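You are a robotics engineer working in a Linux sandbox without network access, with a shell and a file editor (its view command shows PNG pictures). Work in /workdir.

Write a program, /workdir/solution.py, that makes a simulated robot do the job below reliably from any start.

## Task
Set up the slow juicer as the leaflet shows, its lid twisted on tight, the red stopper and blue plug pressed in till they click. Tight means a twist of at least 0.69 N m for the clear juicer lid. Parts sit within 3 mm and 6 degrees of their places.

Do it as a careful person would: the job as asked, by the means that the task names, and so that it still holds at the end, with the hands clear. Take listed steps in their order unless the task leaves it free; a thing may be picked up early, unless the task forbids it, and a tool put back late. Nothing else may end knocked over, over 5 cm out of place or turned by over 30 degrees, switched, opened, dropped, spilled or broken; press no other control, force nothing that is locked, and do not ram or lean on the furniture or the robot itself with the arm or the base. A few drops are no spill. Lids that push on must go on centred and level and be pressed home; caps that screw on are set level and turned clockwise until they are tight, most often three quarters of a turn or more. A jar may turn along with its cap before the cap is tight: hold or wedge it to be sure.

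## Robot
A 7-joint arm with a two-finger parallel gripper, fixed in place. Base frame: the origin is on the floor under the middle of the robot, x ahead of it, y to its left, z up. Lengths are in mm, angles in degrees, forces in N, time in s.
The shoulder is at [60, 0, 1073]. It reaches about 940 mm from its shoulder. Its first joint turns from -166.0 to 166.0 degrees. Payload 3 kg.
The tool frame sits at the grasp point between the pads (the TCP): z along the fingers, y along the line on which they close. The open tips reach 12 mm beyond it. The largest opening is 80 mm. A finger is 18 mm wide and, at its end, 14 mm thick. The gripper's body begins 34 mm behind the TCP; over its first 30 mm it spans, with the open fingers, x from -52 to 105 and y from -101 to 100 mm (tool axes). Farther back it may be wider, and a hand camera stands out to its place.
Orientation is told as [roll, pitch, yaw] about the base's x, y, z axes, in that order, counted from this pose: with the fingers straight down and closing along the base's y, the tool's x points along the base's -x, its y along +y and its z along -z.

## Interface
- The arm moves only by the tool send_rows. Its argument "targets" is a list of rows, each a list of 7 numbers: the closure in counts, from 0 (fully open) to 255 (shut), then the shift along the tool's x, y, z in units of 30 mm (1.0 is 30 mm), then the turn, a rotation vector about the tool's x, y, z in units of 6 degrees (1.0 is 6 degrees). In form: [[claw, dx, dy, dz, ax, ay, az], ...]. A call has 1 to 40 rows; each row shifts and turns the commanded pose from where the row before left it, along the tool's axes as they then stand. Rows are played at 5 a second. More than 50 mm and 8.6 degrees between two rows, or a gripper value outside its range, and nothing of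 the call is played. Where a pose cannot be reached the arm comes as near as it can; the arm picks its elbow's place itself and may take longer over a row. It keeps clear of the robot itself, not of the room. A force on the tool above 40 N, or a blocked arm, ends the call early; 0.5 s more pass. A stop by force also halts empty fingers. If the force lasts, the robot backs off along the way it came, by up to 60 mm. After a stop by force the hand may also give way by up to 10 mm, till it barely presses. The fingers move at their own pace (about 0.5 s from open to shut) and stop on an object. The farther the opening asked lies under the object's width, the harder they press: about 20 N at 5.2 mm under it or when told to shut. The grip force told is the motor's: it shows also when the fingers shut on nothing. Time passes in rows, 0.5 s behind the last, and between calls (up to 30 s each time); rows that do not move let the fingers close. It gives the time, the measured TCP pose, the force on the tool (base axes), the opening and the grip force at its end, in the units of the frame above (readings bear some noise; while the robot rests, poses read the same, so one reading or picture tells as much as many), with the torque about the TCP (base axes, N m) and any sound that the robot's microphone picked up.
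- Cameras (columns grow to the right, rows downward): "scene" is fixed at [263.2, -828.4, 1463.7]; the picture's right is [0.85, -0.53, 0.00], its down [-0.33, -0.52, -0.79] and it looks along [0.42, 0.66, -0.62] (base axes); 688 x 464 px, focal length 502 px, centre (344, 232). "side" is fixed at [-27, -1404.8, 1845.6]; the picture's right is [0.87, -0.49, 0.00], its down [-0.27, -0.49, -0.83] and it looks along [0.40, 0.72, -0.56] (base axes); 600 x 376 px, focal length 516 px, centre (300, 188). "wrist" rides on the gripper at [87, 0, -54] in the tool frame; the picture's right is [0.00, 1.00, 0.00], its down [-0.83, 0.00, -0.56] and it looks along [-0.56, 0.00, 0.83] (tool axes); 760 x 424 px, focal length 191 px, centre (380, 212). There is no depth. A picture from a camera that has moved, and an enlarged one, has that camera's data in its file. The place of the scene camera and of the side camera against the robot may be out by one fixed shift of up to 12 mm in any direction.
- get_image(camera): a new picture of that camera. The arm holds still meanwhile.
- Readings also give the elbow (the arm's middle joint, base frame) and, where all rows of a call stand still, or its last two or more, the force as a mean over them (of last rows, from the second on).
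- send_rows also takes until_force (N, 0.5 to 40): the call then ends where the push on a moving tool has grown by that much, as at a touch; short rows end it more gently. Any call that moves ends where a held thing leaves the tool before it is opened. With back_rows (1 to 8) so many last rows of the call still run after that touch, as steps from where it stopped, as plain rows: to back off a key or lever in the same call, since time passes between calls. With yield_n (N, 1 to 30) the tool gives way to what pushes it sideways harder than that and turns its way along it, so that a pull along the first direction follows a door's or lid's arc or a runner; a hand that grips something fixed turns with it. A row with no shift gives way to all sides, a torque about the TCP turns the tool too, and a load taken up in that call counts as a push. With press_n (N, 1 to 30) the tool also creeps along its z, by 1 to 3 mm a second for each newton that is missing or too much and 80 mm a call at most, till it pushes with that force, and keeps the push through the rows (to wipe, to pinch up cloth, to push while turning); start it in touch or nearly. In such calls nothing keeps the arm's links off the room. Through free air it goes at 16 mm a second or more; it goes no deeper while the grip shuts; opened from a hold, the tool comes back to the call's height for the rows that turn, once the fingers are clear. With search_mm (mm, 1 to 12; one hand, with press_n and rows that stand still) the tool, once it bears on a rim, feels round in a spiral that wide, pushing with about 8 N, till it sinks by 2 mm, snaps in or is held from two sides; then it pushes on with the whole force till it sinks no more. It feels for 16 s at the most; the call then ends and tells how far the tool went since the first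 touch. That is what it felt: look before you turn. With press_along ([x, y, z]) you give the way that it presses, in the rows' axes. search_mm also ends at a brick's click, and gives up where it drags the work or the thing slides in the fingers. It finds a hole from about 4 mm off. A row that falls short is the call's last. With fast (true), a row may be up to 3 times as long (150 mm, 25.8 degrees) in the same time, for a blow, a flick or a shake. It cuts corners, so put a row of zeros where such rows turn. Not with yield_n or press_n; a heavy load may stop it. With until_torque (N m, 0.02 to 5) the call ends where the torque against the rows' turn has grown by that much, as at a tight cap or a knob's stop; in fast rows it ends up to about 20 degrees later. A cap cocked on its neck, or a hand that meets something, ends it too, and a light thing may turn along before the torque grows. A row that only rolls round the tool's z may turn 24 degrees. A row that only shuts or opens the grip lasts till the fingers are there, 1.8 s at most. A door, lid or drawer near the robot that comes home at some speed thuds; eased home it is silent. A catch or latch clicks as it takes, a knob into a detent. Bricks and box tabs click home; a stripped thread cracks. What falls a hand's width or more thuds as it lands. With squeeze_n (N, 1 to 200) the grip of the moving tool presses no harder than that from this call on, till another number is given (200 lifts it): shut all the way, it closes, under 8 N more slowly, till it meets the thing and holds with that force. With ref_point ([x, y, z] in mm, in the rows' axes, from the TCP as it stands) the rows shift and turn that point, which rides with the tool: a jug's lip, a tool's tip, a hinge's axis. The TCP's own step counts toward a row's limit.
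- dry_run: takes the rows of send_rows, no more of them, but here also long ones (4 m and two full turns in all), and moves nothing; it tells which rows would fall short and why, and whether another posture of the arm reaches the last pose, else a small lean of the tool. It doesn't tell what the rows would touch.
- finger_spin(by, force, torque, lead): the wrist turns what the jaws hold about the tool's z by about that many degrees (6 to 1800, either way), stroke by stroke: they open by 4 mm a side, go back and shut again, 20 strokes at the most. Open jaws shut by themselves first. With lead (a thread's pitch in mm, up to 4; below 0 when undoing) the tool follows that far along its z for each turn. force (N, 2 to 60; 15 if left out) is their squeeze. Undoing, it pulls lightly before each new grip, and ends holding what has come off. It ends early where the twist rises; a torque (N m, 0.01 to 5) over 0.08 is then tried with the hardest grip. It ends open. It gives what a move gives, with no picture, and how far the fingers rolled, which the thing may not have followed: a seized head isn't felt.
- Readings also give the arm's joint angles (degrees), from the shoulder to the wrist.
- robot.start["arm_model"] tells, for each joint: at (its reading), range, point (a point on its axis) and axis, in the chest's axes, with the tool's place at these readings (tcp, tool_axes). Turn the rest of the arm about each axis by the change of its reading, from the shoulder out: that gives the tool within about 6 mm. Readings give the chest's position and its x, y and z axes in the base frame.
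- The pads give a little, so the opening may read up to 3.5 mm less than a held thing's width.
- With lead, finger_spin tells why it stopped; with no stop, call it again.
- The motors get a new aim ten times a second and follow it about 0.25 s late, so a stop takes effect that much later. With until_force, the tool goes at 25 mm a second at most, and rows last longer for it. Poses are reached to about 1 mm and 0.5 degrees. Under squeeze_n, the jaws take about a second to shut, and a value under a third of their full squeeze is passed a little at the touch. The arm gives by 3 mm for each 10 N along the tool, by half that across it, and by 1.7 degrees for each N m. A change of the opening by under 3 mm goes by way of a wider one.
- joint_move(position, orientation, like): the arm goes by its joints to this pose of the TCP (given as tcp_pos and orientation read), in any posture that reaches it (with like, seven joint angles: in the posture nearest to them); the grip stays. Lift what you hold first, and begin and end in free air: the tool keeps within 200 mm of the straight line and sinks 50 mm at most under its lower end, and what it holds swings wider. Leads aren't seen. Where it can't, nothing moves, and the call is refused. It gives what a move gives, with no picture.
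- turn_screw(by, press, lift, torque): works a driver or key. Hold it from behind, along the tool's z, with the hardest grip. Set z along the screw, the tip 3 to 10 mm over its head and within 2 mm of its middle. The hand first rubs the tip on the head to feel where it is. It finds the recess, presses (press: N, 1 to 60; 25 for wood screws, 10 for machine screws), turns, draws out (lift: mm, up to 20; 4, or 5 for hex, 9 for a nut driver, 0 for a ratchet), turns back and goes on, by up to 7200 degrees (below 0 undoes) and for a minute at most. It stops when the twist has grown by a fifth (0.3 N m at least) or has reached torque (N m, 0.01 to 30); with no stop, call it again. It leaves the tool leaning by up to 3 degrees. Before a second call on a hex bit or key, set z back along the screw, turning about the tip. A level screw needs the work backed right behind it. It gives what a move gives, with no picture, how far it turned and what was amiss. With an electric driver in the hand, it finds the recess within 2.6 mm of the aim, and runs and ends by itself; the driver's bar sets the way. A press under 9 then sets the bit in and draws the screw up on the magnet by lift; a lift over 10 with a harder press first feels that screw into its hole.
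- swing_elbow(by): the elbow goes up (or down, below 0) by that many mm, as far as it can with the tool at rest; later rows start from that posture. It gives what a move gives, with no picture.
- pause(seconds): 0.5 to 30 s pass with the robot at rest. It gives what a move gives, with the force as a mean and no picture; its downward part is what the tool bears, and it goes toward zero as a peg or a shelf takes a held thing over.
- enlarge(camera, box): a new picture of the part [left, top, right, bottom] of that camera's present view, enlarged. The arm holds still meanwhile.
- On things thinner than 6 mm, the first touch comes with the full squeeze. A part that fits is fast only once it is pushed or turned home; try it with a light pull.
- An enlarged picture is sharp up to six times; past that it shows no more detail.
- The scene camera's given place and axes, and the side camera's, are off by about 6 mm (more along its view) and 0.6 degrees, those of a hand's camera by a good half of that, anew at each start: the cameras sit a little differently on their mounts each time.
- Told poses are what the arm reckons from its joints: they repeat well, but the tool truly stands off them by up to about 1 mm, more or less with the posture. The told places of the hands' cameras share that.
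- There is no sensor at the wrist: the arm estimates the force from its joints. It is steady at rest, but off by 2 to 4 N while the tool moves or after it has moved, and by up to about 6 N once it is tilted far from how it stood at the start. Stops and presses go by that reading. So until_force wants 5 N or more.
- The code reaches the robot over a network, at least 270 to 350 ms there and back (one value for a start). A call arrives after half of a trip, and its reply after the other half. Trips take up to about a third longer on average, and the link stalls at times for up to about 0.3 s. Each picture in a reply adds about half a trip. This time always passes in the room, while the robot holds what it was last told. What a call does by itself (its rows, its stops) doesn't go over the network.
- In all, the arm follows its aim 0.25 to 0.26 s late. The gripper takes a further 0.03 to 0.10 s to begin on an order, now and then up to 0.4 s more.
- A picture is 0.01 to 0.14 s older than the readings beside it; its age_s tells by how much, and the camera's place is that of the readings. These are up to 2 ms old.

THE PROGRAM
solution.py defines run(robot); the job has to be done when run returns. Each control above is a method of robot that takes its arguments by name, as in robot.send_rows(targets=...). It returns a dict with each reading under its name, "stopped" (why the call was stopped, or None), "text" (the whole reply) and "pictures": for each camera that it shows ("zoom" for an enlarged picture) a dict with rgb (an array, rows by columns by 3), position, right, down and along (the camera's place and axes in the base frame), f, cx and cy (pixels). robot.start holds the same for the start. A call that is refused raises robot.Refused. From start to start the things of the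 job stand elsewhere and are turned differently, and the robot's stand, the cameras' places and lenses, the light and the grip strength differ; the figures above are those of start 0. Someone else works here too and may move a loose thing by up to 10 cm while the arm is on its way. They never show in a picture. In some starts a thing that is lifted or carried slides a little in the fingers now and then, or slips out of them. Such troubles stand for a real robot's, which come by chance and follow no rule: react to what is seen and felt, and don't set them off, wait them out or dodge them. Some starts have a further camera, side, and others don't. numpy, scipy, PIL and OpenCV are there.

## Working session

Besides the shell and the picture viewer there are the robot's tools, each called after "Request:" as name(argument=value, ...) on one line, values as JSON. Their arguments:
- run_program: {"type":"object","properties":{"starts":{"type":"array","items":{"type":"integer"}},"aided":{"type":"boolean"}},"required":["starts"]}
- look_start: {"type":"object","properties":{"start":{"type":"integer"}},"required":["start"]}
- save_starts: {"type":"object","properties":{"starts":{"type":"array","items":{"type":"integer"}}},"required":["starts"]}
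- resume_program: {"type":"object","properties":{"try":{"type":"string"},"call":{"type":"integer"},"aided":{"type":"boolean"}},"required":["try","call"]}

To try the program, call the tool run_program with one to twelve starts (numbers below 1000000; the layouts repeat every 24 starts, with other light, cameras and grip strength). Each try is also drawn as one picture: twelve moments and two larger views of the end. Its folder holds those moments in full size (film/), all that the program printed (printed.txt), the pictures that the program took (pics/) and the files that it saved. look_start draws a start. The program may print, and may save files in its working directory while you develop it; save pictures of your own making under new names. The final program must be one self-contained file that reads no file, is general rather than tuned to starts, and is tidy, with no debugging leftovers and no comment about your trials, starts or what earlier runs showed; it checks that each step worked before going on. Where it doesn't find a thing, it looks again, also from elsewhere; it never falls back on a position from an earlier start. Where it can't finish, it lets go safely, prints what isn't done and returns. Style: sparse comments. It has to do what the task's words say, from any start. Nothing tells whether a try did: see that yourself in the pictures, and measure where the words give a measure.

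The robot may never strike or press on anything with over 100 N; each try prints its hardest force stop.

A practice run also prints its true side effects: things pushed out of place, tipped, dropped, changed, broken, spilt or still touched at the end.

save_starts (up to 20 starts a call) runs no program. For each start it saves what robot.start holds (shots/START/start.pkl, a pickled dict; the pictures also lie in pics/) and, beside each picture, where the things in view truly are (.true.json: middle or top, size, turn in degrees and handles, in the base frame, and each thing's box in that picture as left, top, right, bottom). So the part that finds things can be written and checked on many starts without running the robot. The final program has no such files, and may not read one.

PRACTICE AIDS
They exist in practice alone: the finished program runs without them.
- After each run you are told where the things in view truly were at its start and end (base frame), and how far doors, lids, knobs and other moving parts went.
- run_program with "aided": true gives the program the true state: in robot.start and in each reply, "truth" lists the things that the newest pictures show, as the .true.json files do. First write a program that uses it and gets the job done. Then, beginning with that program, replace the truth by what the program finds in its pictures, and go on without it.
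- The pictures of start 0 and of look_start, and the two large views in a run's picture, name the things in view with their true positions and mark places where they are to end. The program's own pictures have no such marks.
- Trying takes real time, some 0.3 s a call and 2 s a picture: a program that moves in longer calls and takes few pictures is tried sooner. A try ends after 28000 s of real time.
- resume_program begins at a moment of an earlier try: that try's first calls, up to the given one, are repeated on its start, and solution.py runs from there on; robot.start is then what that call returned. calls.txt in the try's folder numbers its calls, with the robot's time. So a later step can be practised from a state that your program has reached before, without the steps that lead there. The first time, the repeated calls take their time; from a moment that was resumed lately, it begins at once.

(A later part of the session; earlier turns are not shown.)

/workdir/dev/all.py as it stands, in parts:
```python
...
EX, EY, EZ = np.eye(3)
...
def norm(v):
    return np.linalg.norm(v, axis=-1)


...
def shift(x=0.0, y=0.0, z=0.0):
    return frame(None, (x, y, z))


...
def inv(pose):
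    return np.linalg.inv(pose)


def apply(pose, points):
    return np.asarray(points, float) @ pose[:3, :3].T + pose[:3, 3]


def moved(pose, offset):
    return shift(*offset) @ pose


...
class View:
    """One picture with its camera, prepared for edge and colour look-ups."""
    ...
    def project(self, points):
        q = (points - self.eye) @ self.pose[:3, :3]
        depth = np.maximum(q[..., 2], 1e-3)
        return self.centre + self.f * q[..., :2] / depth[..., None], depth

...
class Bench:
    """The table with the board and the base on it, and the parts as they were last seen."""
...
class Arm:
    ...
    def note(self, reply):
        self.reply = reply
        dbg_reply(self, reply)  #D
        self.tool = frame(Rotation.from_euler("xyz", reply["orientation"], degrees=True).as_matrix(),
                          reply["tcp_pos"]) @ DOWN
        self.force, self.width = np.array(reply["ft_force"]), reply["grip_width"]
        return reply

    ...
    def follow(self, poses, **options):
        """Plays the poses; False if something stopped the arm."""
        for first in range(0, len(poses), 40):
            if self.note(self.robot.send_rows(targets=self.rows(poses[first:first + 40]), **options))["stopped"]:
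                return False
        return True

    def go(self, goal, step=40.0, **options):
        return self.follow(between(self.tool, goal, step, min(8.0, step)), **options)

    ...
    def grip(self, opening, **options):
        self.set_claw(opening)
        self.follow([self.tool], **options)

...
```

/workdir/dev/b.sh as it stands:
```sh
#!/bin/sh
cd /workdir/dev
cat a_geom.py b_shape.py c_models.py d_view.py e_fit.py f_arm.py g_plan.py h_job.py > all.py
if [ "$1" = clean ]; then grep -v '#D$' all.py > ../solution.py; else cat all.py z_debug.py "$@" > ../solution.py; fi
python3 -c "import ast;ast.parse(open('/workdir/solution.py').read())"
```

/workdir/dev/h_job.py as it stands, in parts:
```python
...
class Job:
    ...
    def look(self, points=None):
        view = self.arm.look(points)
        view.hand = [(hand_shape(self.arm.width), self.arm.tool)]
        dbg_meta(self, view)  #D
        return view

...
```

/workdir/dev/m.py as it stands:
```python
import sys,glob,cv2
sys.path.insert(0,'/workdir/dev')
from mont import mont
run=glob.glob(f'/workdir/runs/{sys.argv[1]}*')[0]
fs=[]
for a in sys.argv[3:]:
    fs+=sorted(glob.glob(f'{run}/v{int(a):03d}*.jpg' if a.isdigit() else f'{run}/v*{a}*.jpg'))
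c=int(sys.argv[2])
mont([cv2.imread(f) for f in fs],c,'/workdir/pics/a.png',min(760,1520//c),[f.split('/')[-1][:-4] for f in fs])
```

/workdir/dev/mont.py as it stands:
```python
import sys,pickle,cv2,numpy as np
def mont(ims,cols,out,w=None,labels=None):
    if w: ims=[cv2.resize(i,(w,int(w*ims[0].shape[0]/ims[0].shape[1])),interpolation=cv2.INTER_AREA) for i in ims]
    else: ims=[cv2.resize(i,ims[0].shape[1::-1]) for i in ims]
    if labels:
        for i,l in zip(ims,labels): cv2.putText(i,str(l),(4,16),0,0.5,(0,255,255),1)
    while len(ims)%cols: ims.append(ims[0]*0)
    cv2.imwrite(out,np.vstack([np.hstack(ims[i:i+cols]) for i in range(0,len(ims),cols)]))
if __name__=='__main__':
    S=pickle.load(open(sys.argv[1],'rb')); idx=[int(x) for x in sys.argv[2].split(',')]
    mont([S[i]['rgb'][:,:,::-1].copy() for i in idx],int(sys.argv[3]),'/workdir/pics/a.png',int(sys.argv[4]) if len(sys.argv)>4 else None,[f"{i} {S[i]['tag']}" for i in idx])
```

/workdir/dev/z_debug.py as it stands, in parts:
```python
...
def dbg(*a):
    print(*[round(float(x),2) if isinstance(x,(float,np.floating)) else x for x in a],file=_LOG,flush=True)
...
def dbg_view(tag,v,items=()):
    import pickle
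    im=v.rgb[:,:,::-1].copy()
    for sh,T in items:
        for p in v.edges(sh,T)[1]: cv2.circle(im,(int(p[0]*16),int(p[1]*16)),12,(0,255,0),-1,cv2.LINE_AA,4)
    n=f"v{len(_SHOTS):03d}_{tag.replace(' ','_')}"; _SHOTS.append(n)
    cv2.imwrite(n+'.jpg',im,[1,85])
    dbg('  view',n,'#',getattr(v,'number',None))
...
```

View /workdir/runs/007_start4/film.png

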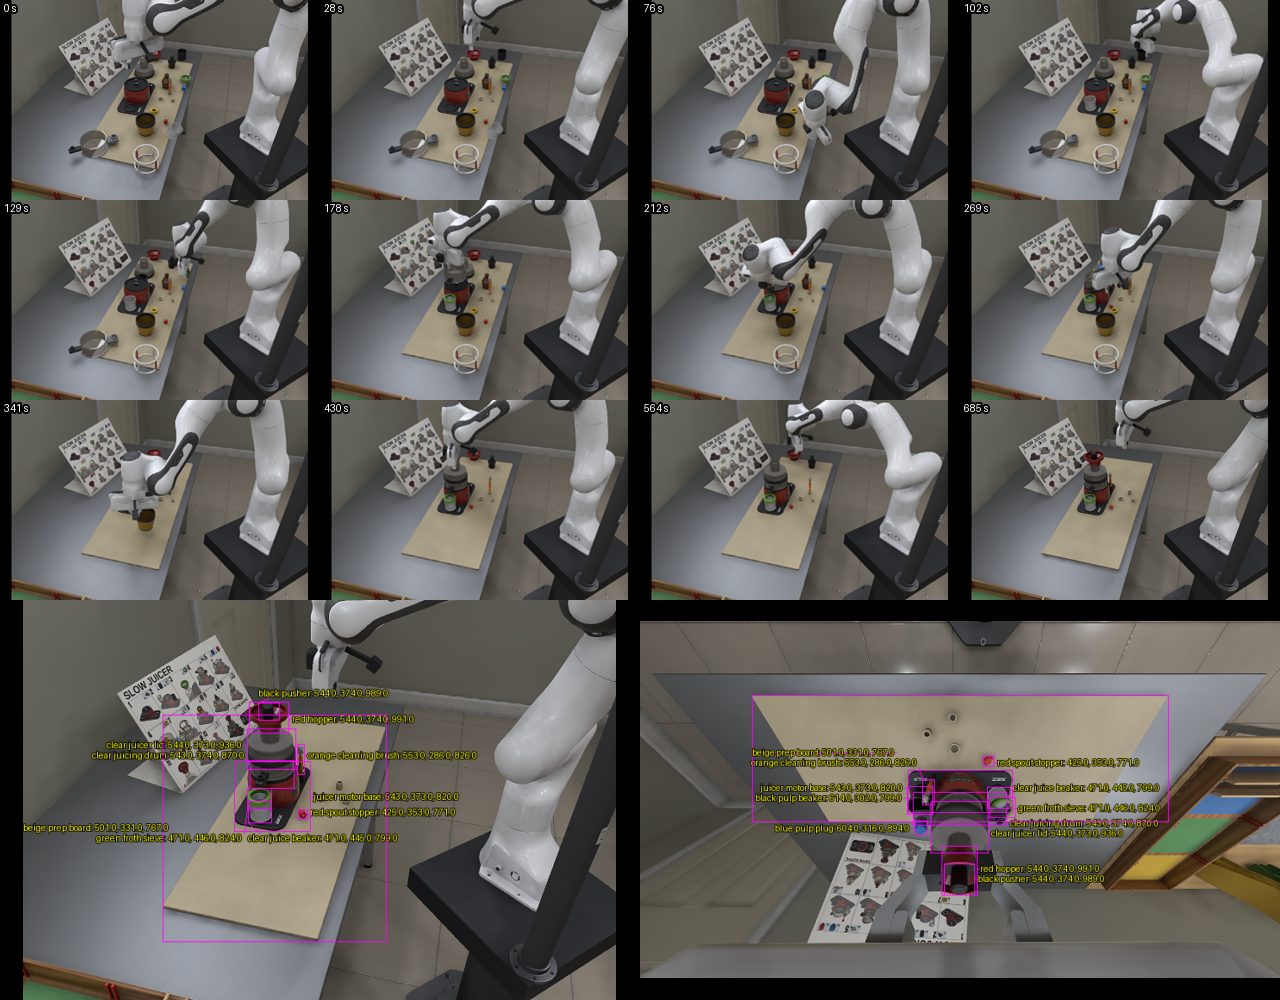

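```bash
cd /workdir/runs/007_start4; ls v*stopper* v*plug*; python3 /workdir/dev/m.py 007 2 stopper_hover 29 plug_hover 33; grep -n "" calls.txt | sed -n '78,112p' | cut -c1-150
```

```text
v026_stopper.jpg
v027_stopper.jpg
v028_stopper_hover.jpg
v029_stopper.jpg
v030_plug.jpg
v031_plug.jpg
v032_plug_hover.jpg
v033_plug.jpg
78:78 186.7 s send_rows
79:79 188.4 s send_rows
80:80 188.8 s enlarge
81:81 196.7 s send_rows
82:82 197.0 s enlarge
83:83 199.1 s send_rows
84:84 199.4 s enlarge
85:85 200.7 s send_rows
86:86 203.1 s send_rows
87:87 204.3 s send_rows
88:88 205.8 s send_rows
89:89 212.3 s send_rows
90:90 212.6 s enlarge
91:91 213.9 s send_rows
92:92 216.8 s send_rows
93:93 223.9 s send_rows
94:94 225.4 s send_rows
95:95 227.0 s send_rows
96:96 227.4 s enlarge
97:97 232.5 s send_rows
98:98 232.8 s enlarge
99:99 234.6 s send_rows
100:100 234.9 s enlarge
101:101 236.2 s send_rows
102:102 238.4 s send_rows
103:103 240.1 s send_rows
104:104 241.6 s send_rows
105:105 245.6 s send_rows
106:106 246.0 s enlarge
107:107 247.5 s send_rows
108:108 250.3 s send_rows
109:109 257.4 s send_rows
110:110 258.9 s send_rows
111:111 260.6 s send_rows
112:112 260.9 s enlarge
```

View /workdir/pics/a.png

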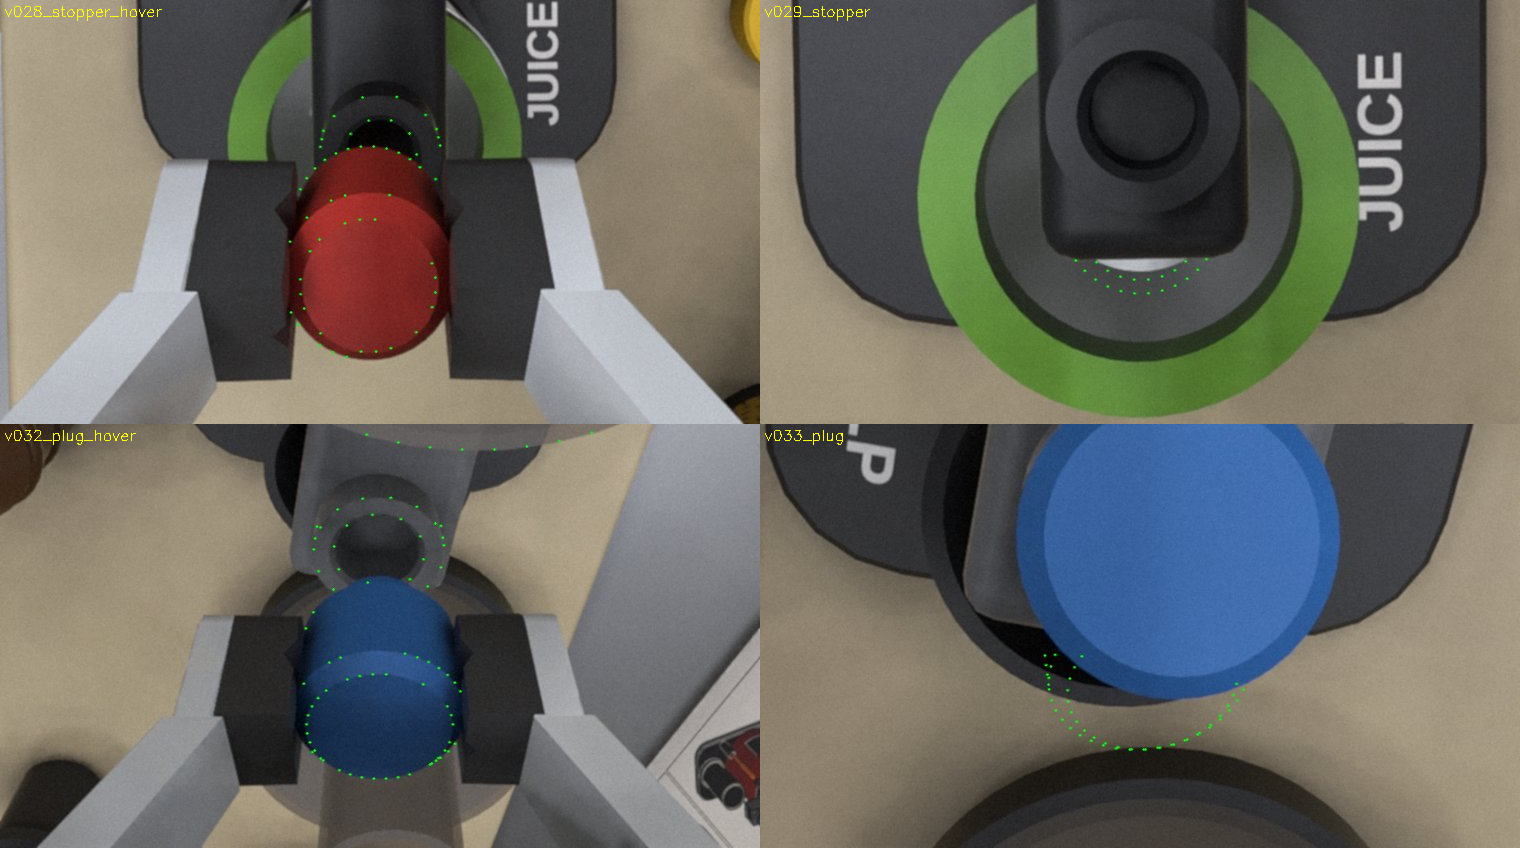

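```bash
cd /workdir/dev; cat >> z_debug.py <<'E'
def dbg_resume(robot,run,k):
    import pickle
    m=pickle.load(open(f'/workdir/runs/{run}/meta.pkl','rb'))[k]
    job=Job(robot); job.bench=Bench(m['base'],m['leaflet'],m['parts']); job.arm.mount=m['mount']; job.loose=m['loose']
    job.held,job.in_hand=m['held'],m['in_hand']; job.arm.claw=255. if m['held'] else 255*(1-job.arm.width/80)
    return job
def dbg_scene(robot,tag,point,half=60,cam='scene'):
    v=View(robot.get_image(camera=cam)['pictures'][cam]); x,y=v.project(np.array(point))[0]
    z=robot.enlarge(camera=cam,box=[int(x-half),int(y-half*.67),int(x+half),int(y+half*.67)])['pictures']['zoom']
    dbg_view(tag,View(z))
E
grep "stopper_hover\|lid_hover\|auger_hover" ../runs/007_start4/log.txt
cat > x1.py <<'E'
def run(robot):
    job=dbg_resume(robot,'007_start4',27); arm=job.arm
    T=arm.tool.copy()
    arm.go(moved(T,-6*EZ),2)
    for k in range(7,22):
        arm.follow([moved(T,-k*EZ)]*3)
        if k in (8,15,20): dbg_scene(robot,f'k{k}',apply(job.bench.base,(0,0,100)),50)
        if arm.force[2]>30: break
    arm.follow([moved(arm.tool,k*EZ) for k in (1,2,3,3,3)])
    arm.grip(28); arm.go(arm.tool@shift(z=-40),10)
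    dbg_scene(robot,'end',apply(job.bench.base,(0,0,100)),50)
E
./b.sh x1.py
```

```text
  view v028_stopper_hover # 27
  view v048_auger_hover # 47
  view v052_lid_hover # 51
```

Request:
resume_program(try="007_start4", call=91)

```text
start 4: the program ran to its end; ended at 247 s after 27 calls; force stops 0; side effects: none; picture: runs/008_start4/film.png
truly, at the start (base frame, mm): clear juice beaker middle [211.0, 356.0, 786.0], turned 54.0 degrees; black pulp beaker middle [779.0, -69.0, 779.0], turned -151.0 degrees; green froth sieve middle [535.0, 70.0, 776.0], turned 100.0 degrees; clear juicing drum middle [316.0, 689.0, 790.0], turned -98.0 degrees; yellow shaft seal middle [396.0, 354.0, 768.0], turned -21.0 degrees; white wiper frame middle [131.0, 538.0, 794.0], turned 114.0 degrees; gold strainer basket middle [296.0, 452.0, 800.0], turned 48.0 degrees; brown auger middle [543.0, 191.0, 805.0], turned 30.0 degrees; red hopper middle [851.0, 96.0, 783.0], turned 105.0 degrees; black pusher middle [704.0, 55.0, 801.0], turned -166.0 degrees; orange cleaning brush middle [479.0, 211.0, 818.0], turned -45.0 degrees; clear juicer lid middle [725.0, 233.0, 810.0], turned -45.0 degrees; red spout stopper middle [293.0, 349.0, 774.0], turned 76.0 degrees; blue pulp plug middle [472.0, 125.0, 774.0], turned 90.0 degrees; juicer motor base middle [543.0, 373.0, 820.0], turned -45.0 degrees; beige prep board middle [501.0, 331.0, 767.0], turned -45.0 degrees
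truly, at the end (base frame, mm): clear juice beaker middle [472.0, 444.0, 799.0], turned 119.0 degrees; black pulp beaker middle [615.0, 302.0, 799.0], turned -131.0 degrees; green froth sieve middle [472.0, 445.0, 824.0], turned 161.0 degrees; clear juicing drum middle [543.0, 374.0, 870.0], turned -44.0 degrees; yellow shaft seal middle [396.0, 353.0, 768.0], turned -21.0 degrees; white wiper frame middle [131.0, 538.0, 794.0], turned 114.0 degrees; gold strainer basket middle [296.0, 452.0, 800.0], turned 48.0 degrees; brown auger middle [543.0, 191.0, 805.0], turned 30.0 degrees; red hopper middle [851.0, 96.0, 783.0], turned 105.0 degrees; black pusher middle [704.0, 55.0, 801.0], turned -166.0 degrees; orange cleaning brush middle [480.0, 211.0, 818.0], turned -45.0 degrees; clear juicer lid middle [726.0, 233.0, 810.0], turned -45.0 degrees; red spout stopper middle [481.0, 435.0, 889.0], turned -101.0 degrees; blue pulp plug middle [472.0, 125.0, 774.0], turned 90.0 degrees; juicer motor base middle [544.0, 373.0, 820.0], turned -45.0 degrees; beige prep board middle [501.0, 331.0, 767.0], turned -45.0 degrees
```

```bash
cd /workdir/runs/008_start4; cut -c1-200 log.txt;  python3 /workdir/dev/m.py 008 2 0 1 2 3
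```

```text
    . 213.9 p [477.4, 437.1, 909.5] F [1.8, 0.3, 0.9] T [-0.22, 0.11, -0.01] w 17.1 26.9 | 
    . 215.3 p [477.5, 436.8, 902.9] F [1.9, -0.1, 1.1] T [-0.08, 0.15, 0.01] w 17.1 26.9 | 
    . 216.8 p [477.6, 436.8, 903.1] F [1.6, -0.1, 1.0] T [-0.09, 0.11, -0.03] w 17.1 27.0 | mean force: [1.78, -0.06, 0.94]
    . 218.2 p [477.7, 437.7, 901.8] F [2.2, 0.1, 3.0] T [-0.1, 0.16, 0.07] w 17.1 27.2 | mean force: [2.18, -0.13, 2.66]
  view v000_k8 # None
    . 220.7 p [477.3, 436.8, 900.3] F [2.5, 0.8, 1.6] T [-0.4, 0.12, 0.01] w 17.1 27.0 | mean force: [2.68, 0.65, 1.76]
    . 222.2 p [477.6, 437.1, 900.0] F [1.2, -0.3, 0.5] T [-0.1, -0.15, -0.03] w 17.1 27.5 | mean force: [1.89, -0.33, 1.09]
    . 223.7 p [477.4, 437.2, 898.8] F [3.3, -1.2, 2.0] T [-0.2, -0.11, 0.13] w 17.1 27.0 | mean force: [3.14, -1.18, 2.24]
    . 225.2 p [477.5, 437.5, 897.9] F [1.9, 0.0, 3.7] T [-0.28, 0.22, 0.15] w 17.1 27.1 | mean force: [1.9, -0.24, 3.32]
    . 226.7 p [476.6, 437.6, 896.8] F [2.2, 1.1, 5.3] T [-0.24, 0.16, 0.11] w 17.1 27.3 | mean force: [2.22, 1.02, 5.47]
    . 228.1 p [476.9, 437.8, 896.5] F [-0.1, 2.2, 5.4] T [-0.23, 0.12, -0.09] w 17.1 27.2 | mean force: [0.02, 2.0, 5.89]
    . 229.5 p [476.4, 438.2, 895.8] F [-0.8, 2.9, 7.3] T [-0.2, 0.13, 0.0] w 17.1 26.7 | mean force: [-0.83, 2.96, 7.29]
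  view v001_k15 # None
    . 231.9 p [476.6, 438.5, 894.8] F [-3.3, 4.8, 10.2] T [-0.24, 0.05, 0.01] w 17.1 26.7 | mean force: [-3.11, 4.78, 10.31]
    . 233.3 p [476.2, 438.4, 893.9] F [-5.5, 6.2, 13.8] T [-0.02, 0.17, 0.1] w 17.1 26.8 | mean force: [-5.48, 6.26, 13.93]
    . 234.8 p [476.2, 439.3, 893.0] F [-7.4, 8.4, 17.1] T [-0.05, 0.24, 0.02] w 17.1 26.9 | mean force: [-7.42, 8.21, 17.09]
    . 236.2 p [476.2, 439.1, 892.9] F [-9.6, 10.3, 20.3] T [-0.22, 0.3, -0.14] w 17.1 26.8 | mean force: [-9.65, 10.31, 20.54]
    . 237.6 p [475.6, 439.5, 892.3] F [-13.0, 12.6, 26.7] T [-0.08, 0.06, -0.12] w 17.1 26.9 | mean force: [-12.88, 12.32, 26.74]
  view v002_k20 # None
    . 240.0 p [475.4, 439.9, 891.0] F [-16.5, 17.5, 29.8] T [-0.1, 0.17, -0.02] w 17.1 27.3 | mean force: [-16.44, 17.27, 30.01]
    . 241.8 p [475.4, 439.9, 890.9] F [-14.9, 18.8, 22.9] T [0.16, 0.24, 0.06] w 17.1 26.7 | mean force: [-14.76, 18.89, 22.92]
    . 244.4 p [475.6, 439.6, 892.2] F [1.2, 0.3, 1.2] T [-0.07, 0.27, -0.03] w 27.9 0.1 | mean force: [1.61, 0.27, 1.76]
    . 246.1 p [470.7, 440.9, 912.0] F [0.6, 0.6, 0.8] T [-0.12, 0.09, -0.09] w 27.9 0.1 | 
  view v003_end # None
```

View /workdir/pics/a.png

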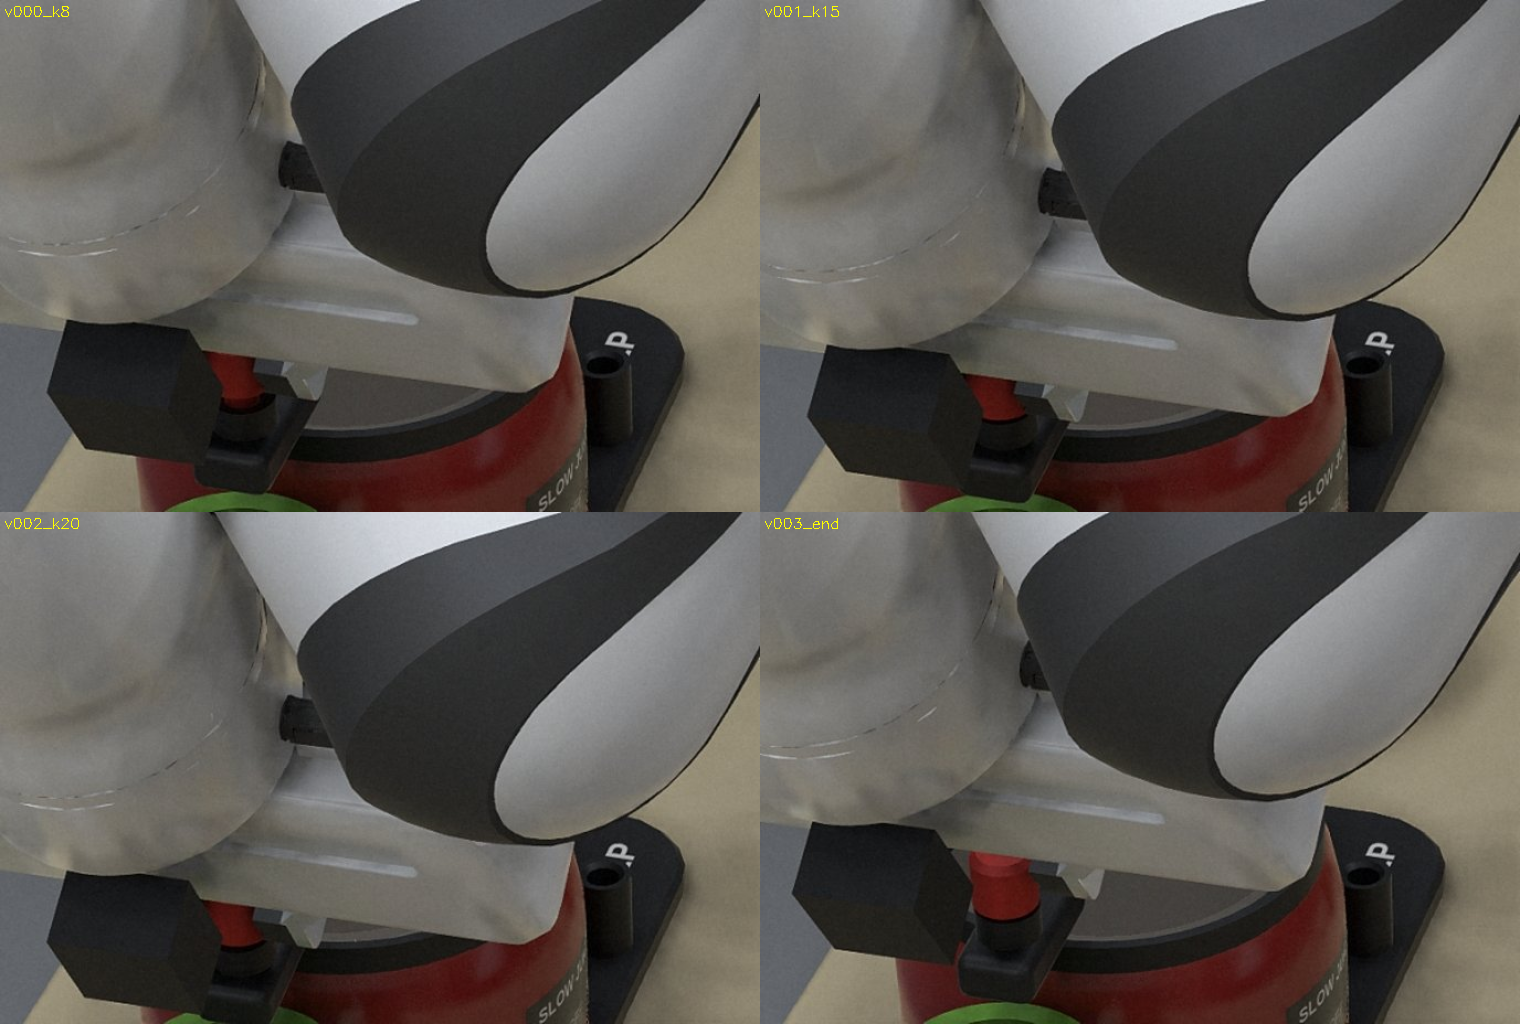

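```bash
cd /workdir/dev; cat > x1.py <<'E'
def run(robot):
    job=dbg_resume(robot,'007_start4',27); arm=job.arm; B=job.bench.base
    T=arm.tool.copy(); ex=B[:3,0]
    arm.go(moved(T,-10*EZ),2)
    pts=apply(B,[(-110,-30,100),(-60,30,140),(-110,30,140),(-60,-30,100)])
    dbg_view('a',job.look(pts))
    for k,(dn,i) in enumerate(((1,1),(1,.7),(1,.5),(1,.5),(1,.5),(1,.5),(1,.5),(1,.5),(1,.5),(1,.3))):
        arm.note(robot.send_rows(targets=[[255,*map(float,arm.tool[:3,:3].T@(ex*i-dn*EZ)/30),0,0,0]]+[[255,0,0,0,0,0,0]]*2))
        dbg(B[:3,:3].T@arm.force, apply(inv(B),arm.tool[:3,3]),[k for k in arm.reply if k not in robot.start])
        if k in (3,5,7): dbg_view('b',job.look(pts)); dbg_scene(robot,f'k{k}',apply(job.bench.base,(0,0,100)),50)
        if norm(arm.force)>32: break
    arm.grip(28); arm.go(arm.tool@shift(z=-40),10)
    dbg_view('c',job.look(pts))
E
./b.sh x1.py
```

```text
(no output)
```

Request:
resume_program(try="007_start4", call=91)

```text
start 4: the program ran to its end; ended at 240 s after 24 calls; force stops 0; side effects: none; picture: runs/009_start4/film.png
truly, at the start (base frame, mm): clear juice beaker middle [211.0, 356.0, 786.0], turned 54.0 degrees; black pulp beaker middle [779.0, -69.0, 779.0], turned -151.0 degrees; green froth sieve middle [535.0, 70.0, 776.0], turned 100.0 degrees; clear juicing drum middle [316.0, 689.0, 790.0], turned -98.0 degrees; yellow shaft seal middle [396.0, 354.0, 768.0], turned -21.0 degrees; white wiper frame middle [131.0, 538.0, 794.0], turned 114.0 degrees; gold strainer basket middle [296.0, 452.0, 800.0], turned 48.0 degrees; brown auger middle [543.0, 191.0, 805.0], turned 30.0 degrees; red hopper middle [851.0, 96.0, 783.0], turned 105.0 degrees; black pusher middle [704.0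, 55.0, 801.0], turned -166.0 degrees; orange cleaning brush middle [479.0, 211.0, 818.0], turned -45.0 degrees; clear juicer lid middle [725.0, 233.0, 810.0], turned -45.0 degrees; red spout stopper middle [293.0, 349.0, 774.0], turned 76.0 degrees; blue pulp plug middle [472.0, 125.0, 774.0], turned 90.0 degrees; juicer motor base middle [543.0, 373.0, 820.0], turned -45.0 degrees; beige prep board middle [501.0, 331.0, 767.0], turned -45.0 degrees
truly, at the end (base frame, mm): clear juice beaker middle [471.0, 445.0, 799.0], turned 119.0 degrees; black pulp beaker middle [615.0, 302.0, 799.0], turned -131.0 degrees; green froth sieve middle [472.0, 446.0, 824.0], turned 161.0 degrees; clear juicing drum middle [543.0, 374.0, 870.0], turned -45.0 degrees; yellow shaft seal middle [396.0, 354.0, 768.0], turned -21.0 degrees; white wiper frame middle [131.0, 538.0, 794.0], turned 114.0 degrees; gold strainer basket middle [296.0, 452.0, 800.0], turned 48.0 degrees; brown auger middle [543.0, 191.0, 805.0], turned 30.0 degrees; red hopper middle [851.0, 96.0, 783.0], turned 105.0 degrees; black pusher middle [704.0, 55.0, 801.0], turned -166.0 degrees; orange cleaning brush middle [479.0, 211.0, 818.0], turned -45.0 degrees; clear juicer lid middle [726.0, 233.0, 810.0], turned -45.0 degrees; red spout stopper middle [481.0, 435.0, 889.0], turned -103.0 degrees; blue pulp plug middle [472.0, 125.0, 774.0], turned 90.0 degrees; juicer motor base middle [543.0, 373.0, 820.0], turned -45.0 degrees; beige prep board middle [501.0, 331.0, 767.0], turned -45.0 degrees
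```

```bash
cd /workdir/runs/009_start4; cut -c1-200 log.txt;  python3 /workdir/dev/m.py 009 3 0 1 3 2 4 5 6 7
```

```text
    . 213.9 p [477.4, 437.1, 909.5] F [1.8, 0.3, 0.9] T [-0.22, 0.11, -0.01] w 17.1 26.9 | 
    . 215.7 p [477.7, 436.8, 899.2] F [1.8, 0.0, 0.9] T [-0.05, 0.14, 0.03] w 17.1 26.9 | 
  view v000_a # 0
    . 217.7 p [478.6, 436.7, 898.6] F [1.2, 0.5, 1.2] T [-0.05, 0.03, 0.06] w 17.1 27.0 | mean force: [1.22, 0.45, 1.09]
[0.5 1.2 1.2] [-89.7   0.1 136.6] ['mean force']
    . 219.2 p [478.6, 436.8, 898.3] F [1.6, 0.4, 3.1] T [-0.13, -0.1, -0.08] w 17.1 27.2 | mean force: [1.31, 0.39, 2.79]
[0.9 1.4 3.1] [-89.7   0.2 136.3] ['mean force']
    . 220.7 p [478.6, 436.3, 898.1] F [0.1, 1.0, 5.3] T [-0.29, 0.04, 0.0] w 17.1 26.5 | mean force: [0.19, 1.06, 5.01]
[-0.6  0.8  5.3] [-89.4  -0.2 136.1] ['mean force']
    . 222.1 p [478.6, 436.3, 898.1] F [0.0, 1.0, 5.3] T [-0.25, 0.0, 0.0] w 17.1 27.3 | mean force: [0.1, 1.0, 5.26]
[-0.7  0.7  5.3] [-89.4  -0.2 136.1] ['mean force']
  view v001_b # 1
  view v002_k3 # None
    . 225.1 p [478.5, 436.2, 897.6] F [0.0, 2.3, 6.1] T [-0.27, 0.36, 0.07] w 17.1 26.8 | mean force: [-0.29, 2.33, 6.2]
[-1.6  1.6  6.1] [-89.4  -0.3 135.6] ['mean force']
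    . 226.5 p [478.4, 436.3, 897.4] F [-0.4, 2.3, 7.6] T [-0.26, 0.38, 0.14] w 17.1 27.1 | mean force: [-0.44, 2.28, 7.69]
[-1.9  1.4  7.6] [-89.5  -0.3 135.4] ['mean force']
  view v003_b # 2
  view v004_k5 # None
    . 229.5 p [478.6, 436.5, 897.2] F [-2.2, 2.3, 9.7] T [-0.27, 0.38, 0.1] w 17.1 27.1 | mean force: [-2.17, 2.4, 9.62]
[-3.2  0.1  9.7] [-89.5  -0.  135.2] ['mean force']
    . 230.9 p [478.3, 437.2, 896.4] F [-2.6, 2.9, 10.1] T [-0.22, 0.29, -0.09] w 17.1 27.2 | mean force: [-2.67, 2.82, 10.3]
[-3.9  0.2 10.1] [-90.2   0.3 134.4] ['mean force']
  view v005_b # 3
  view v006_k7 # None
    . 234.1 p [478.3, 437.2, 896.3] F [-2.8, 4.3, 11.0] T [-0.19, 0.24, -0.07] w 17.1 26.8 | mean force: [-2.88, 4.28, 10.98]
[-5.   1.1 11. ] [-90.2   0.3 134.3] ['mean force']
    . 235.6 p [478.3, 437.5, 896.0] F [-4.4, 4.5, 12.8] T [-0.16, 0.22, -0.13] w 17.1 27.2 | mean force: [-4.31, 4.47, 12.69]
[-6.3  0.1 12.8] [-90.4   0.5 134. ] ['mean force']
    . 237.6 p [477.9, 437.5, 897.0] F [1.0, 0.2, 0.4] T [-0.09, -0.13, -0.02] w 27.9 0.2 | mean force: [1.12, -0.12, 0.9]
    . 239.2 p [466.3, 448.0, 923.8] F [1.0, 0.6, -0.6] T [-0.29, -0.09, -0.19] w 27.9 0.0 | 
  view v007_c # 4
```

View /workdir/pics/a.png

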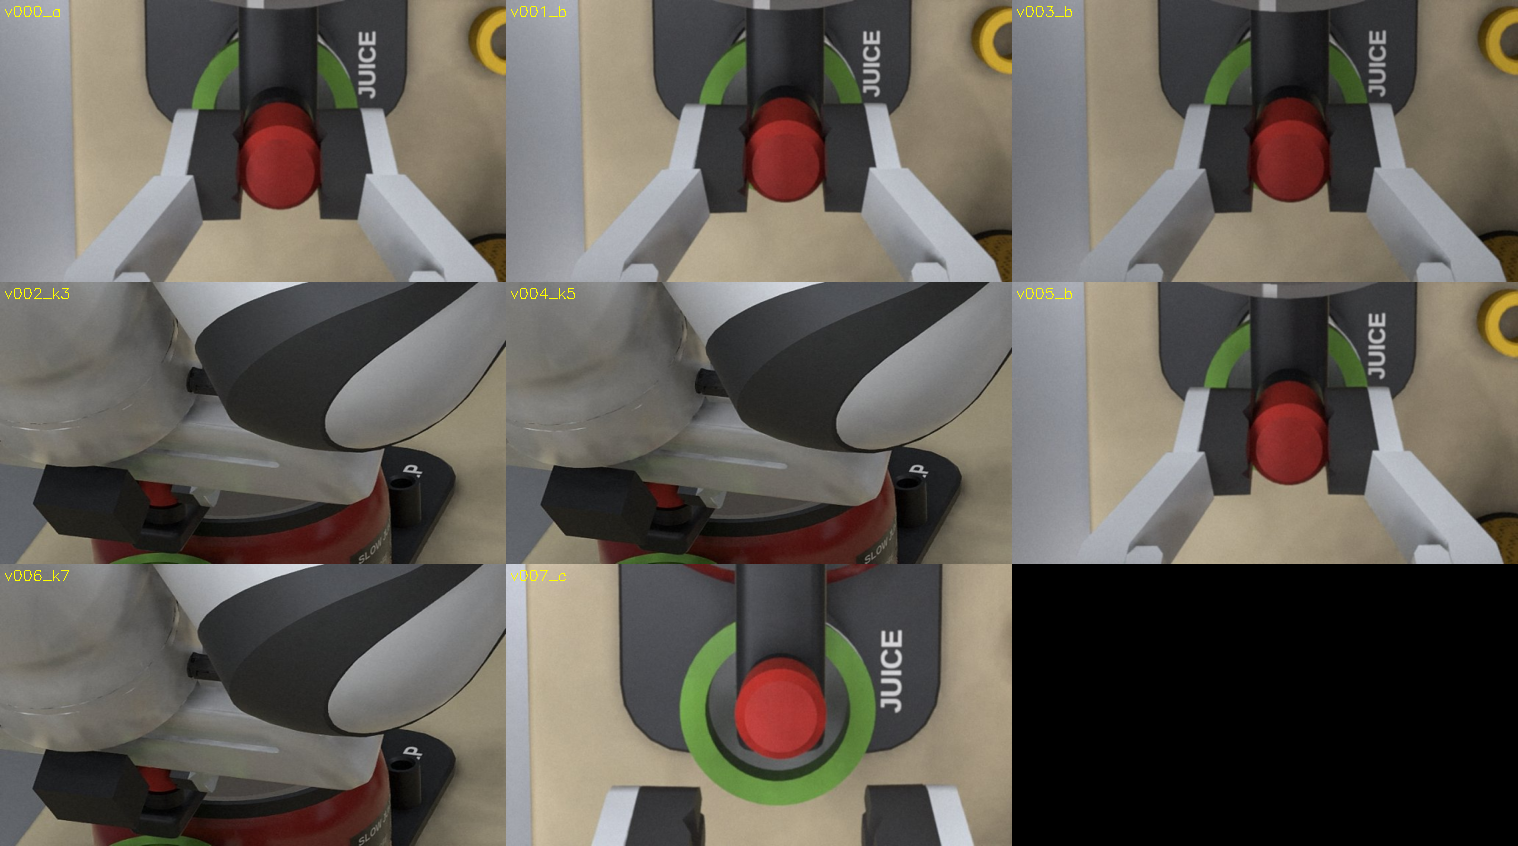

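```bash
cd /workdir/dev; cat > x1.py <<'E'
def run(robot):
    job=dbg_resume(robot,'007_start4',27); arm=job.arm; B=job.bench.base
    T=arm.tool.copy(); ex=B[:3,0]
    arm.go(moved(T,-10*EZ),2)
    pts=apply(B,[(-100,-15,110),(-55,15,140),(-100,15,140),(-55,-15,110)])
    dbg_view('a',job.look(pts))
    def rel(v,n=1): 
        arm.note(robot.send_rows(targets=[[255,*map(float,arm.tool[:3,:3].T@v/30/n),0,0,0]]*n+[[255,0,0,0,0,0,0]]*2))
        dbg(B[:3,:3].T@arm.force, apply(inv(B),arm.tool[:3,3]))
    tot=np.zeros(3)
    for k in range(12):
        v=ex*2-1.6*EZ; rel(v); tot+=v
        if k in (3,7): dbg_view('b',job.look(pts))
        if norm(arm.force)>34: break
    dbg_view('b',job.look(pts))
    rel(-tot,5); dbg_view('back',job.look(pts))
    rel(7*EZ,5); dbg_view('pull',job.look(pts)); dbg_scene(robot,f'pull',apply(job.bench.base,(0,0,100)),50)
    rel(-9*EZ,5)
    arm.grip(28); arm.go(arm.tool@shift(z=-40),10)
E
./b.sh x1.py
```

```text
(no output)
```

Request:
resume_program(try="007_start4", call=91)

```text
start 4: the program ran to its end; ended at 244 s after 24 calls; force stops 0; side effects: none; picture: runs/010_start4/film.png
truly, at the start (base frame, mm): clear juice beaker middle [211.0, 356.0, 786.0], turned 54.0 degrees; black pulp beaker middle [779.0, -69.0, 779.0], turned -151.0 degrees; green froth sieve middle [535.0, 70.0, 776.0], turned 100.0 degrees; clear juicing drum middle [316.0, 689.0, 790.0], turned -98.0 degrees; yellow shaft seal middle [396.0, 354.0, 768.0], turned -21.0 degrees; white wiper frame middle [131.0, 538.0, 794.0], turned 114.0 degrees; gold strainer basket middle [296.0, 452.0, 800.0], turned 48.0 degrees; brown auger middle [543.0, 191.0, 805.0], turned 30.0 degrees; red hopper middle [851.0, 96.0,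 783.0], turned 105.0 degrees; black pusher middle [704.0, 55.0, 801.0], turned -166.0 degrees; orange cleaning brush middle [479.0, 211.0, 818.0], turned -45.0 degrees; clear juicer lid middle [725.0, 233.0, 810.0], turned -45.0 degrees; red spout stopper middle [293.0, 349.0, 774.0], turned 76.0 degrees; blue pulp plug middle [472.0, 125.0, 774.0], turned 90.0 degrees; juicer motor base middle [543.0, 373.0, 820.0], turned -45.0 degrees; beige prep board middle [501.0, 331.0, 767.0], turned -45.0 degrees
truly, at the end (base frame, mm): clear juice beaker middle [472.0, 445.0, 799.0], turned 119.0 degrees; black pulp beaker middle [615.0, 302.0, 799.0], turned -131.0 degrees; green froth sieve middle [472.0, 446.0, 824.0], turned 161.0 degrees; clear juicing drum middle [542.0, 374.0, 870.0], turned -45.0 degrees; yellow shaft seal middle [396.0, 353.0, 768.0], turned -21.0 degrees; white wiper frame middle [131.0, 538.0, 794.0], turned 114.0 degrees; gold strainer basket middle [296.0, 452.0, 800.0], turned 48.0 degrees; brown auger middle [543.0, 191.0, 805.0], turned 30.0 degrees; red hopper middle [852.0, 96.0, 783.0], turned 105.0 degrees; black pusher middle [704.0, 55.0, 801.0], turned -166.0 degrees; orange cleaning brush middle [480.0, 211.0, 818.0], turned -45.0 degrees; clear juicer lid middle [726.0, 233.0, 810.0], turned -45.0 degrees; red spout stopper middle [481.0, 436.0, 889.0], turned -104.0 degrees; blue pulp plug middle [472.0, 125.0, 774.0], turned 90.0 degrees; juicer motor base middle [544.0, 373.0, 820.0], turned -45.0 degrees; beige prep board middle [501.0, 331.0, 767.0], turned -45.0 degrees
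```

```bash
cd /workdir/runs/010_start4; grep -v "^    \..*| mean force: [^/]*$" log.txt | cut -c1-200;  python3 /workdir/dev/m.py 010 3 0 1 2 3 4 5 6 7
```

```text
    . 213.9 p [477.4, 437.1, 909.5] F [1.8, 0.3, 0.9] T [-0.22, 0.11, -0.01] w 17.1 26.9 | 
    . 215.7 p [477.7, 436.8, 899.2] F [1.8, 0.0, 0.9] T [-0.05, 0.14, 0.03] w 17.1 26.9 | 
  view v000_a # 0
[0.1 1.3 2.5] [-89.4   0.3 136.4]
[-2.2  1.1  5.8] [-88.6  -0.4 136.2]
[-5.7 -0.2  7.9] [-88.4  -0.2 136.1]
[-7.6 -0.3 11.5] [-88.3  -0.1 136. ]
  view v001_b # 1
[-10.5  -2.4  13.4] [-88.2   0.3 136. ]
[-13.6  -2.9  17.6] [-88.    0.5 135.9]
[-16.8  -1.9  18.9] [-87.9   0.6 135.8]
[-19.7  -4.7  22.4] [-87.7   0.8 136. ]
  view v002_b # 2
[-21.6  -3.5  24.1] [-87.5   1.  135.9]
[-24.8  -3.5  27.8] [-87.4   1.  135.9]
  view v003_b # 3
[ 2.6  1.8 -0. ] [-90.    0.  137.5]
  view v004_back # 4
[ 4.2  1.5 -1.6] [-88.7  -0.2 142.8]
  view v005_pull # 5
  view v006_pull # None
[3.5 1.7 1.8] [-90.4   0.5 136.2]
    . 244.1 p [462.5, 452.5, 932.1] F [-0.5, 0.2, 0.6] T [-0.09, -0.09, 0.0] w 27.9 0.0 | 
```

View /workdir/pics/a.png

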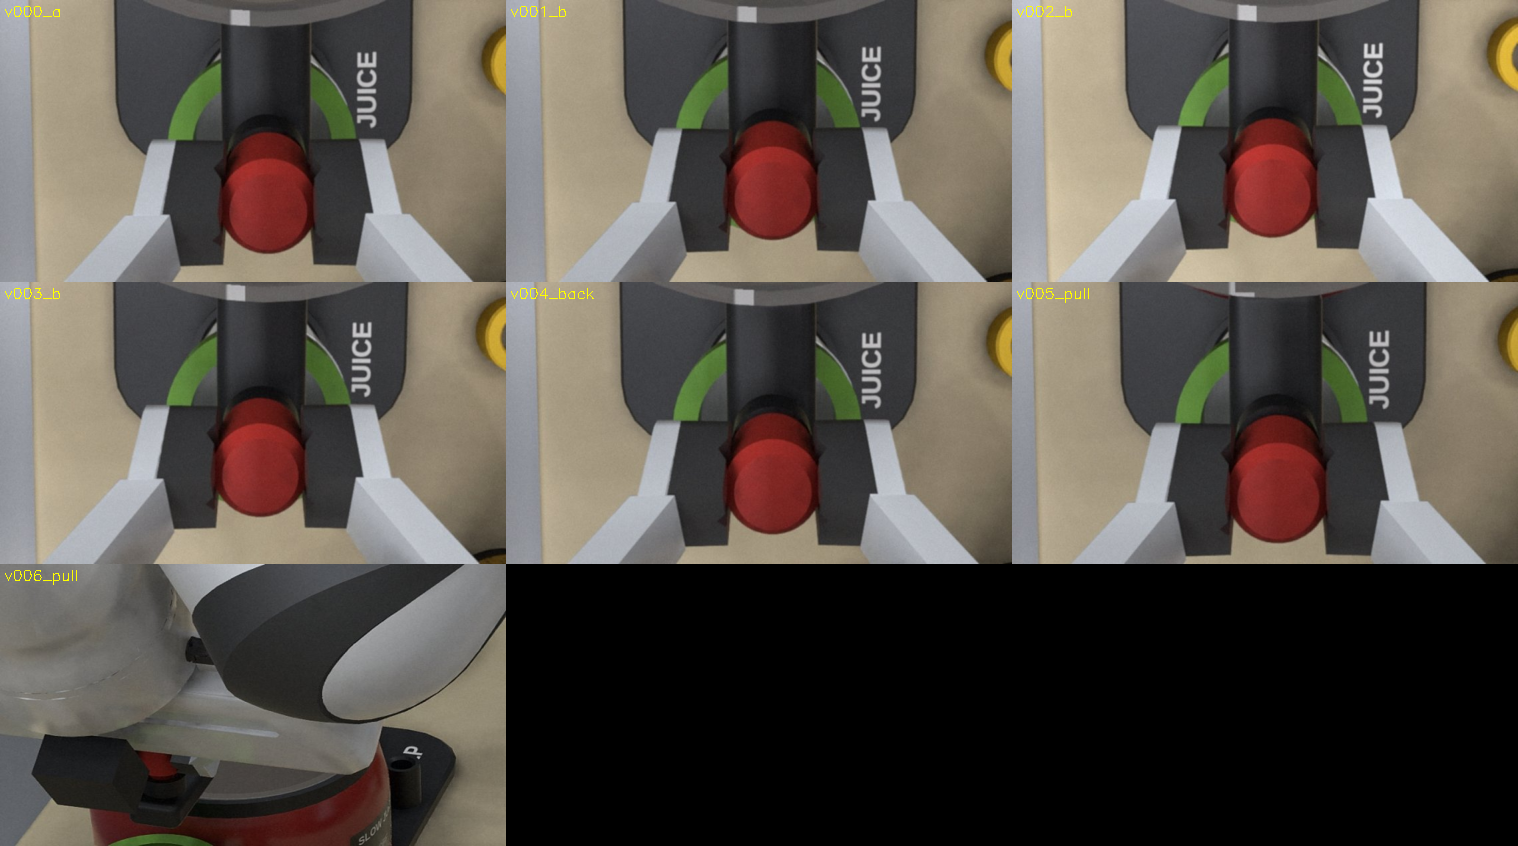

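```bash
cd /workdir/dev; python3 - <<'E'
s=open('x1.py').read()
s=s.replace("    dbg_view('a',job.look(pts))\n","    arm.go(moved(arm.tool,-2*EZ),2); arm.grip(26); arm.go(moved(arm.tool,5*EZ),2); arm.grip(0)\n    dbg_view('a',job.look(pts))\n")
s=s.replace("rel(7*EZ,5)","rel(12*EZ,5)").replace("rel(-9*EZ,5)","rel(-13*EZ,5)")
open('x1.py','w').write(s)
E
./b.sh x1.py
```

```text
(no output)
```

Request:
resume_program(try="007_start4", call=91)

```text
start 4: the program ran to its end; ended at 249 s after 28 calls; force stops 0; side effects: none; picture: runs/011_start4/film.png
truly, at the start (base frame, mm): clear juice beaker middle [211.0, 356.0, 786.0], turned 54.0 degrees; black pulp beaker middle [779.0, -69.0, 779.0], turned -151.0 degrees; green froth sieve middle [535.0, 70.0, 776.0], turned 100.0 degrees; clear juicing drum middle [316.0, 689.0, 790.0], turned -98.0 degrees; yellow shaft seal middle [396.0, 354.0, 768.0], turned -21.0 degrees; white wiper frame middle [131.0, 538.0, 794.0], turned 114.0 degrees; gold strainer basket middle [296.0, 452.0, 800.0], turned 48.0 degrees; brown auger middle [543.0, 191.0, 805.0], turned 30.0 degrees; red hopper middle [851.0, 96.0, 783.0], turned 105.0 degrees; black pusher middle [704.0, 55.0, 801.0], turned -166.0 degrees; orange cleaning brush middle [479.0, 211.0, 818.0], turned -45.0 degrees; clear juicer lid middle [725.0, 233.0, 810.0], turned -45.0 degrees; red spout stopper middle [293.0, 349.0, 774.0], turned 76.0 degrees; blue pulp plug middle [472.0, 125.0, 774.0], turned 90.0 degrees; juicer motor base middle [543.0, 373.0, 820.0], turned -45.0 degrees; beige prep board middle [501.0, 331.0, 767.0], turned -45.0 degrees
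truly, at the end (base frame, mm): clear juice beaker middle [472.0, 445.0, 799.0], turned 119.0 degrees; black pulp beaker middle [615.0, 302.0, 799.0], turned -131.0 degrees; green froth sieve middle [472.0, 445.0, 824.0], turned 161.0 degrees; clear juicing drum middle [543.0, 374.0, 870.0], turned -45.0 degrees; yellow shaft seal middle [396.0, 353.0, 768.0], turned -21.0 degrees; white wiper frame middle [131.0, 538.0, 794.0], turned 114.0 degrees; gold strainer basket middle [296.0, 452.0, 800.0], turned 48.0 degrees; brown auger middle [543.0, 191.0, 805.0], turned 30.0 degrees; red hopper middle [852.0, 96.0, 783.0], turned 105.0 degrees; black pusher middle [704.0, 55.0, 801.0], turned -166.0 degrees; orange cleaning brush middle [480.0, 211.0, 818.0], turned -45.0 degrees; clear juicer lid middle [726.0, 233.0, 810.0], turned -45.0 degrees; red spout stopper middle [481.0, 435.0, 888.0], turned -104.0 degrees; blue pulp plug middle [472.0, 125.0, 774.0], turned 90.0 degrees; juicer motor base middle [544.0, 373.0, 820.0], turned -45.0 degrees; beige prep board middle [501.0, 331.0, 767.0], turned -45.0 degrees
```

```bash
cd /workdir/runs/011_start4; grep -v "^    \..*| mean force: [^/]*$" log.txt | cut -c1-200;  python3 /workdir/dev/m.py 011 3 0 1 2 3 4 5 6 7
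```

```text
    . 213.9 p [477.4, 437.1, 909.5] F [1.8, 0.3, 0.9] T [-0.22, 0.11, -0.01] w 17.1 26.9 | 
    . 215.7 p [477.7, 436.8, 899.2] F [1.8, 0.0, 0.9] T [-0.05, 0.14, 0.03] w 17.1 26.9 | 
    . 216.8 p [477.7, 437.2, 898.1] F [1.0, 0.1, 1.2] T [-0.08, 0.05, -0.1] w 17.1 27.0 | 
    . 219.4 p [477.7, 437.1, 903.3] F [0.8, 1.0, 0.4] T [-0.17, 0.09, -0.02] w 26.0 0.0 | 
  view v000_a # 0
    . 222.6 p [479.0, 436.2, 901.8] F [-1.4, 1.7, 3.4] T [-0.2, 0.08, 0.02] w 17.1 27.2 | mean force: [-0.87, 1.98, 3.09] / heard: snap
[-2.2  0.2  3.4] [-89.    0.  139.8]
[-3.7  1.2  5.2] [-89.   -0.1 139.8]
[-6.6 -0.8  9.4] [-88.9   0.2 139.8]
[-9.8 -0.5 10.8] [-88.8   0.3 139.8]
  view v001_b # 1
[-12.9  -0.4  14.1] [-88.7   0.5 139.7]
[-16.   -2.5  16.2] [-88.7   0.8 139.7]
[-19.4  -3.7  20. ] [-88.5   0.8 139.6]
[-20.8  -2.   21.5] [-88.4   0.9 139.6]
  view v002_b # 2
[-22.2  -4.6  25. ] [-87.7   0.8 138.9]
[-24.3  -3.7  26.4] [-87.1   0.8 138.4]
  view v003_b # 3
[ 3.   1.2 -0.4] [-88.7   0.8 139.5]
  view v004_back # 4
[ 5.1  0.3 -3.1] [-88.8   0.7 151. ]
  view v005_pull # 5
  view v006_pull # None
[ 3.2  0.1 -0.1] [-89.    0.6 140. ]
    . 249.1 p [463.5, 452.3, 936.6] F [1.3, -0.6, 0.2] T [-0.03, 0.3, 0.03] w 27.9 0.0 | 
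```

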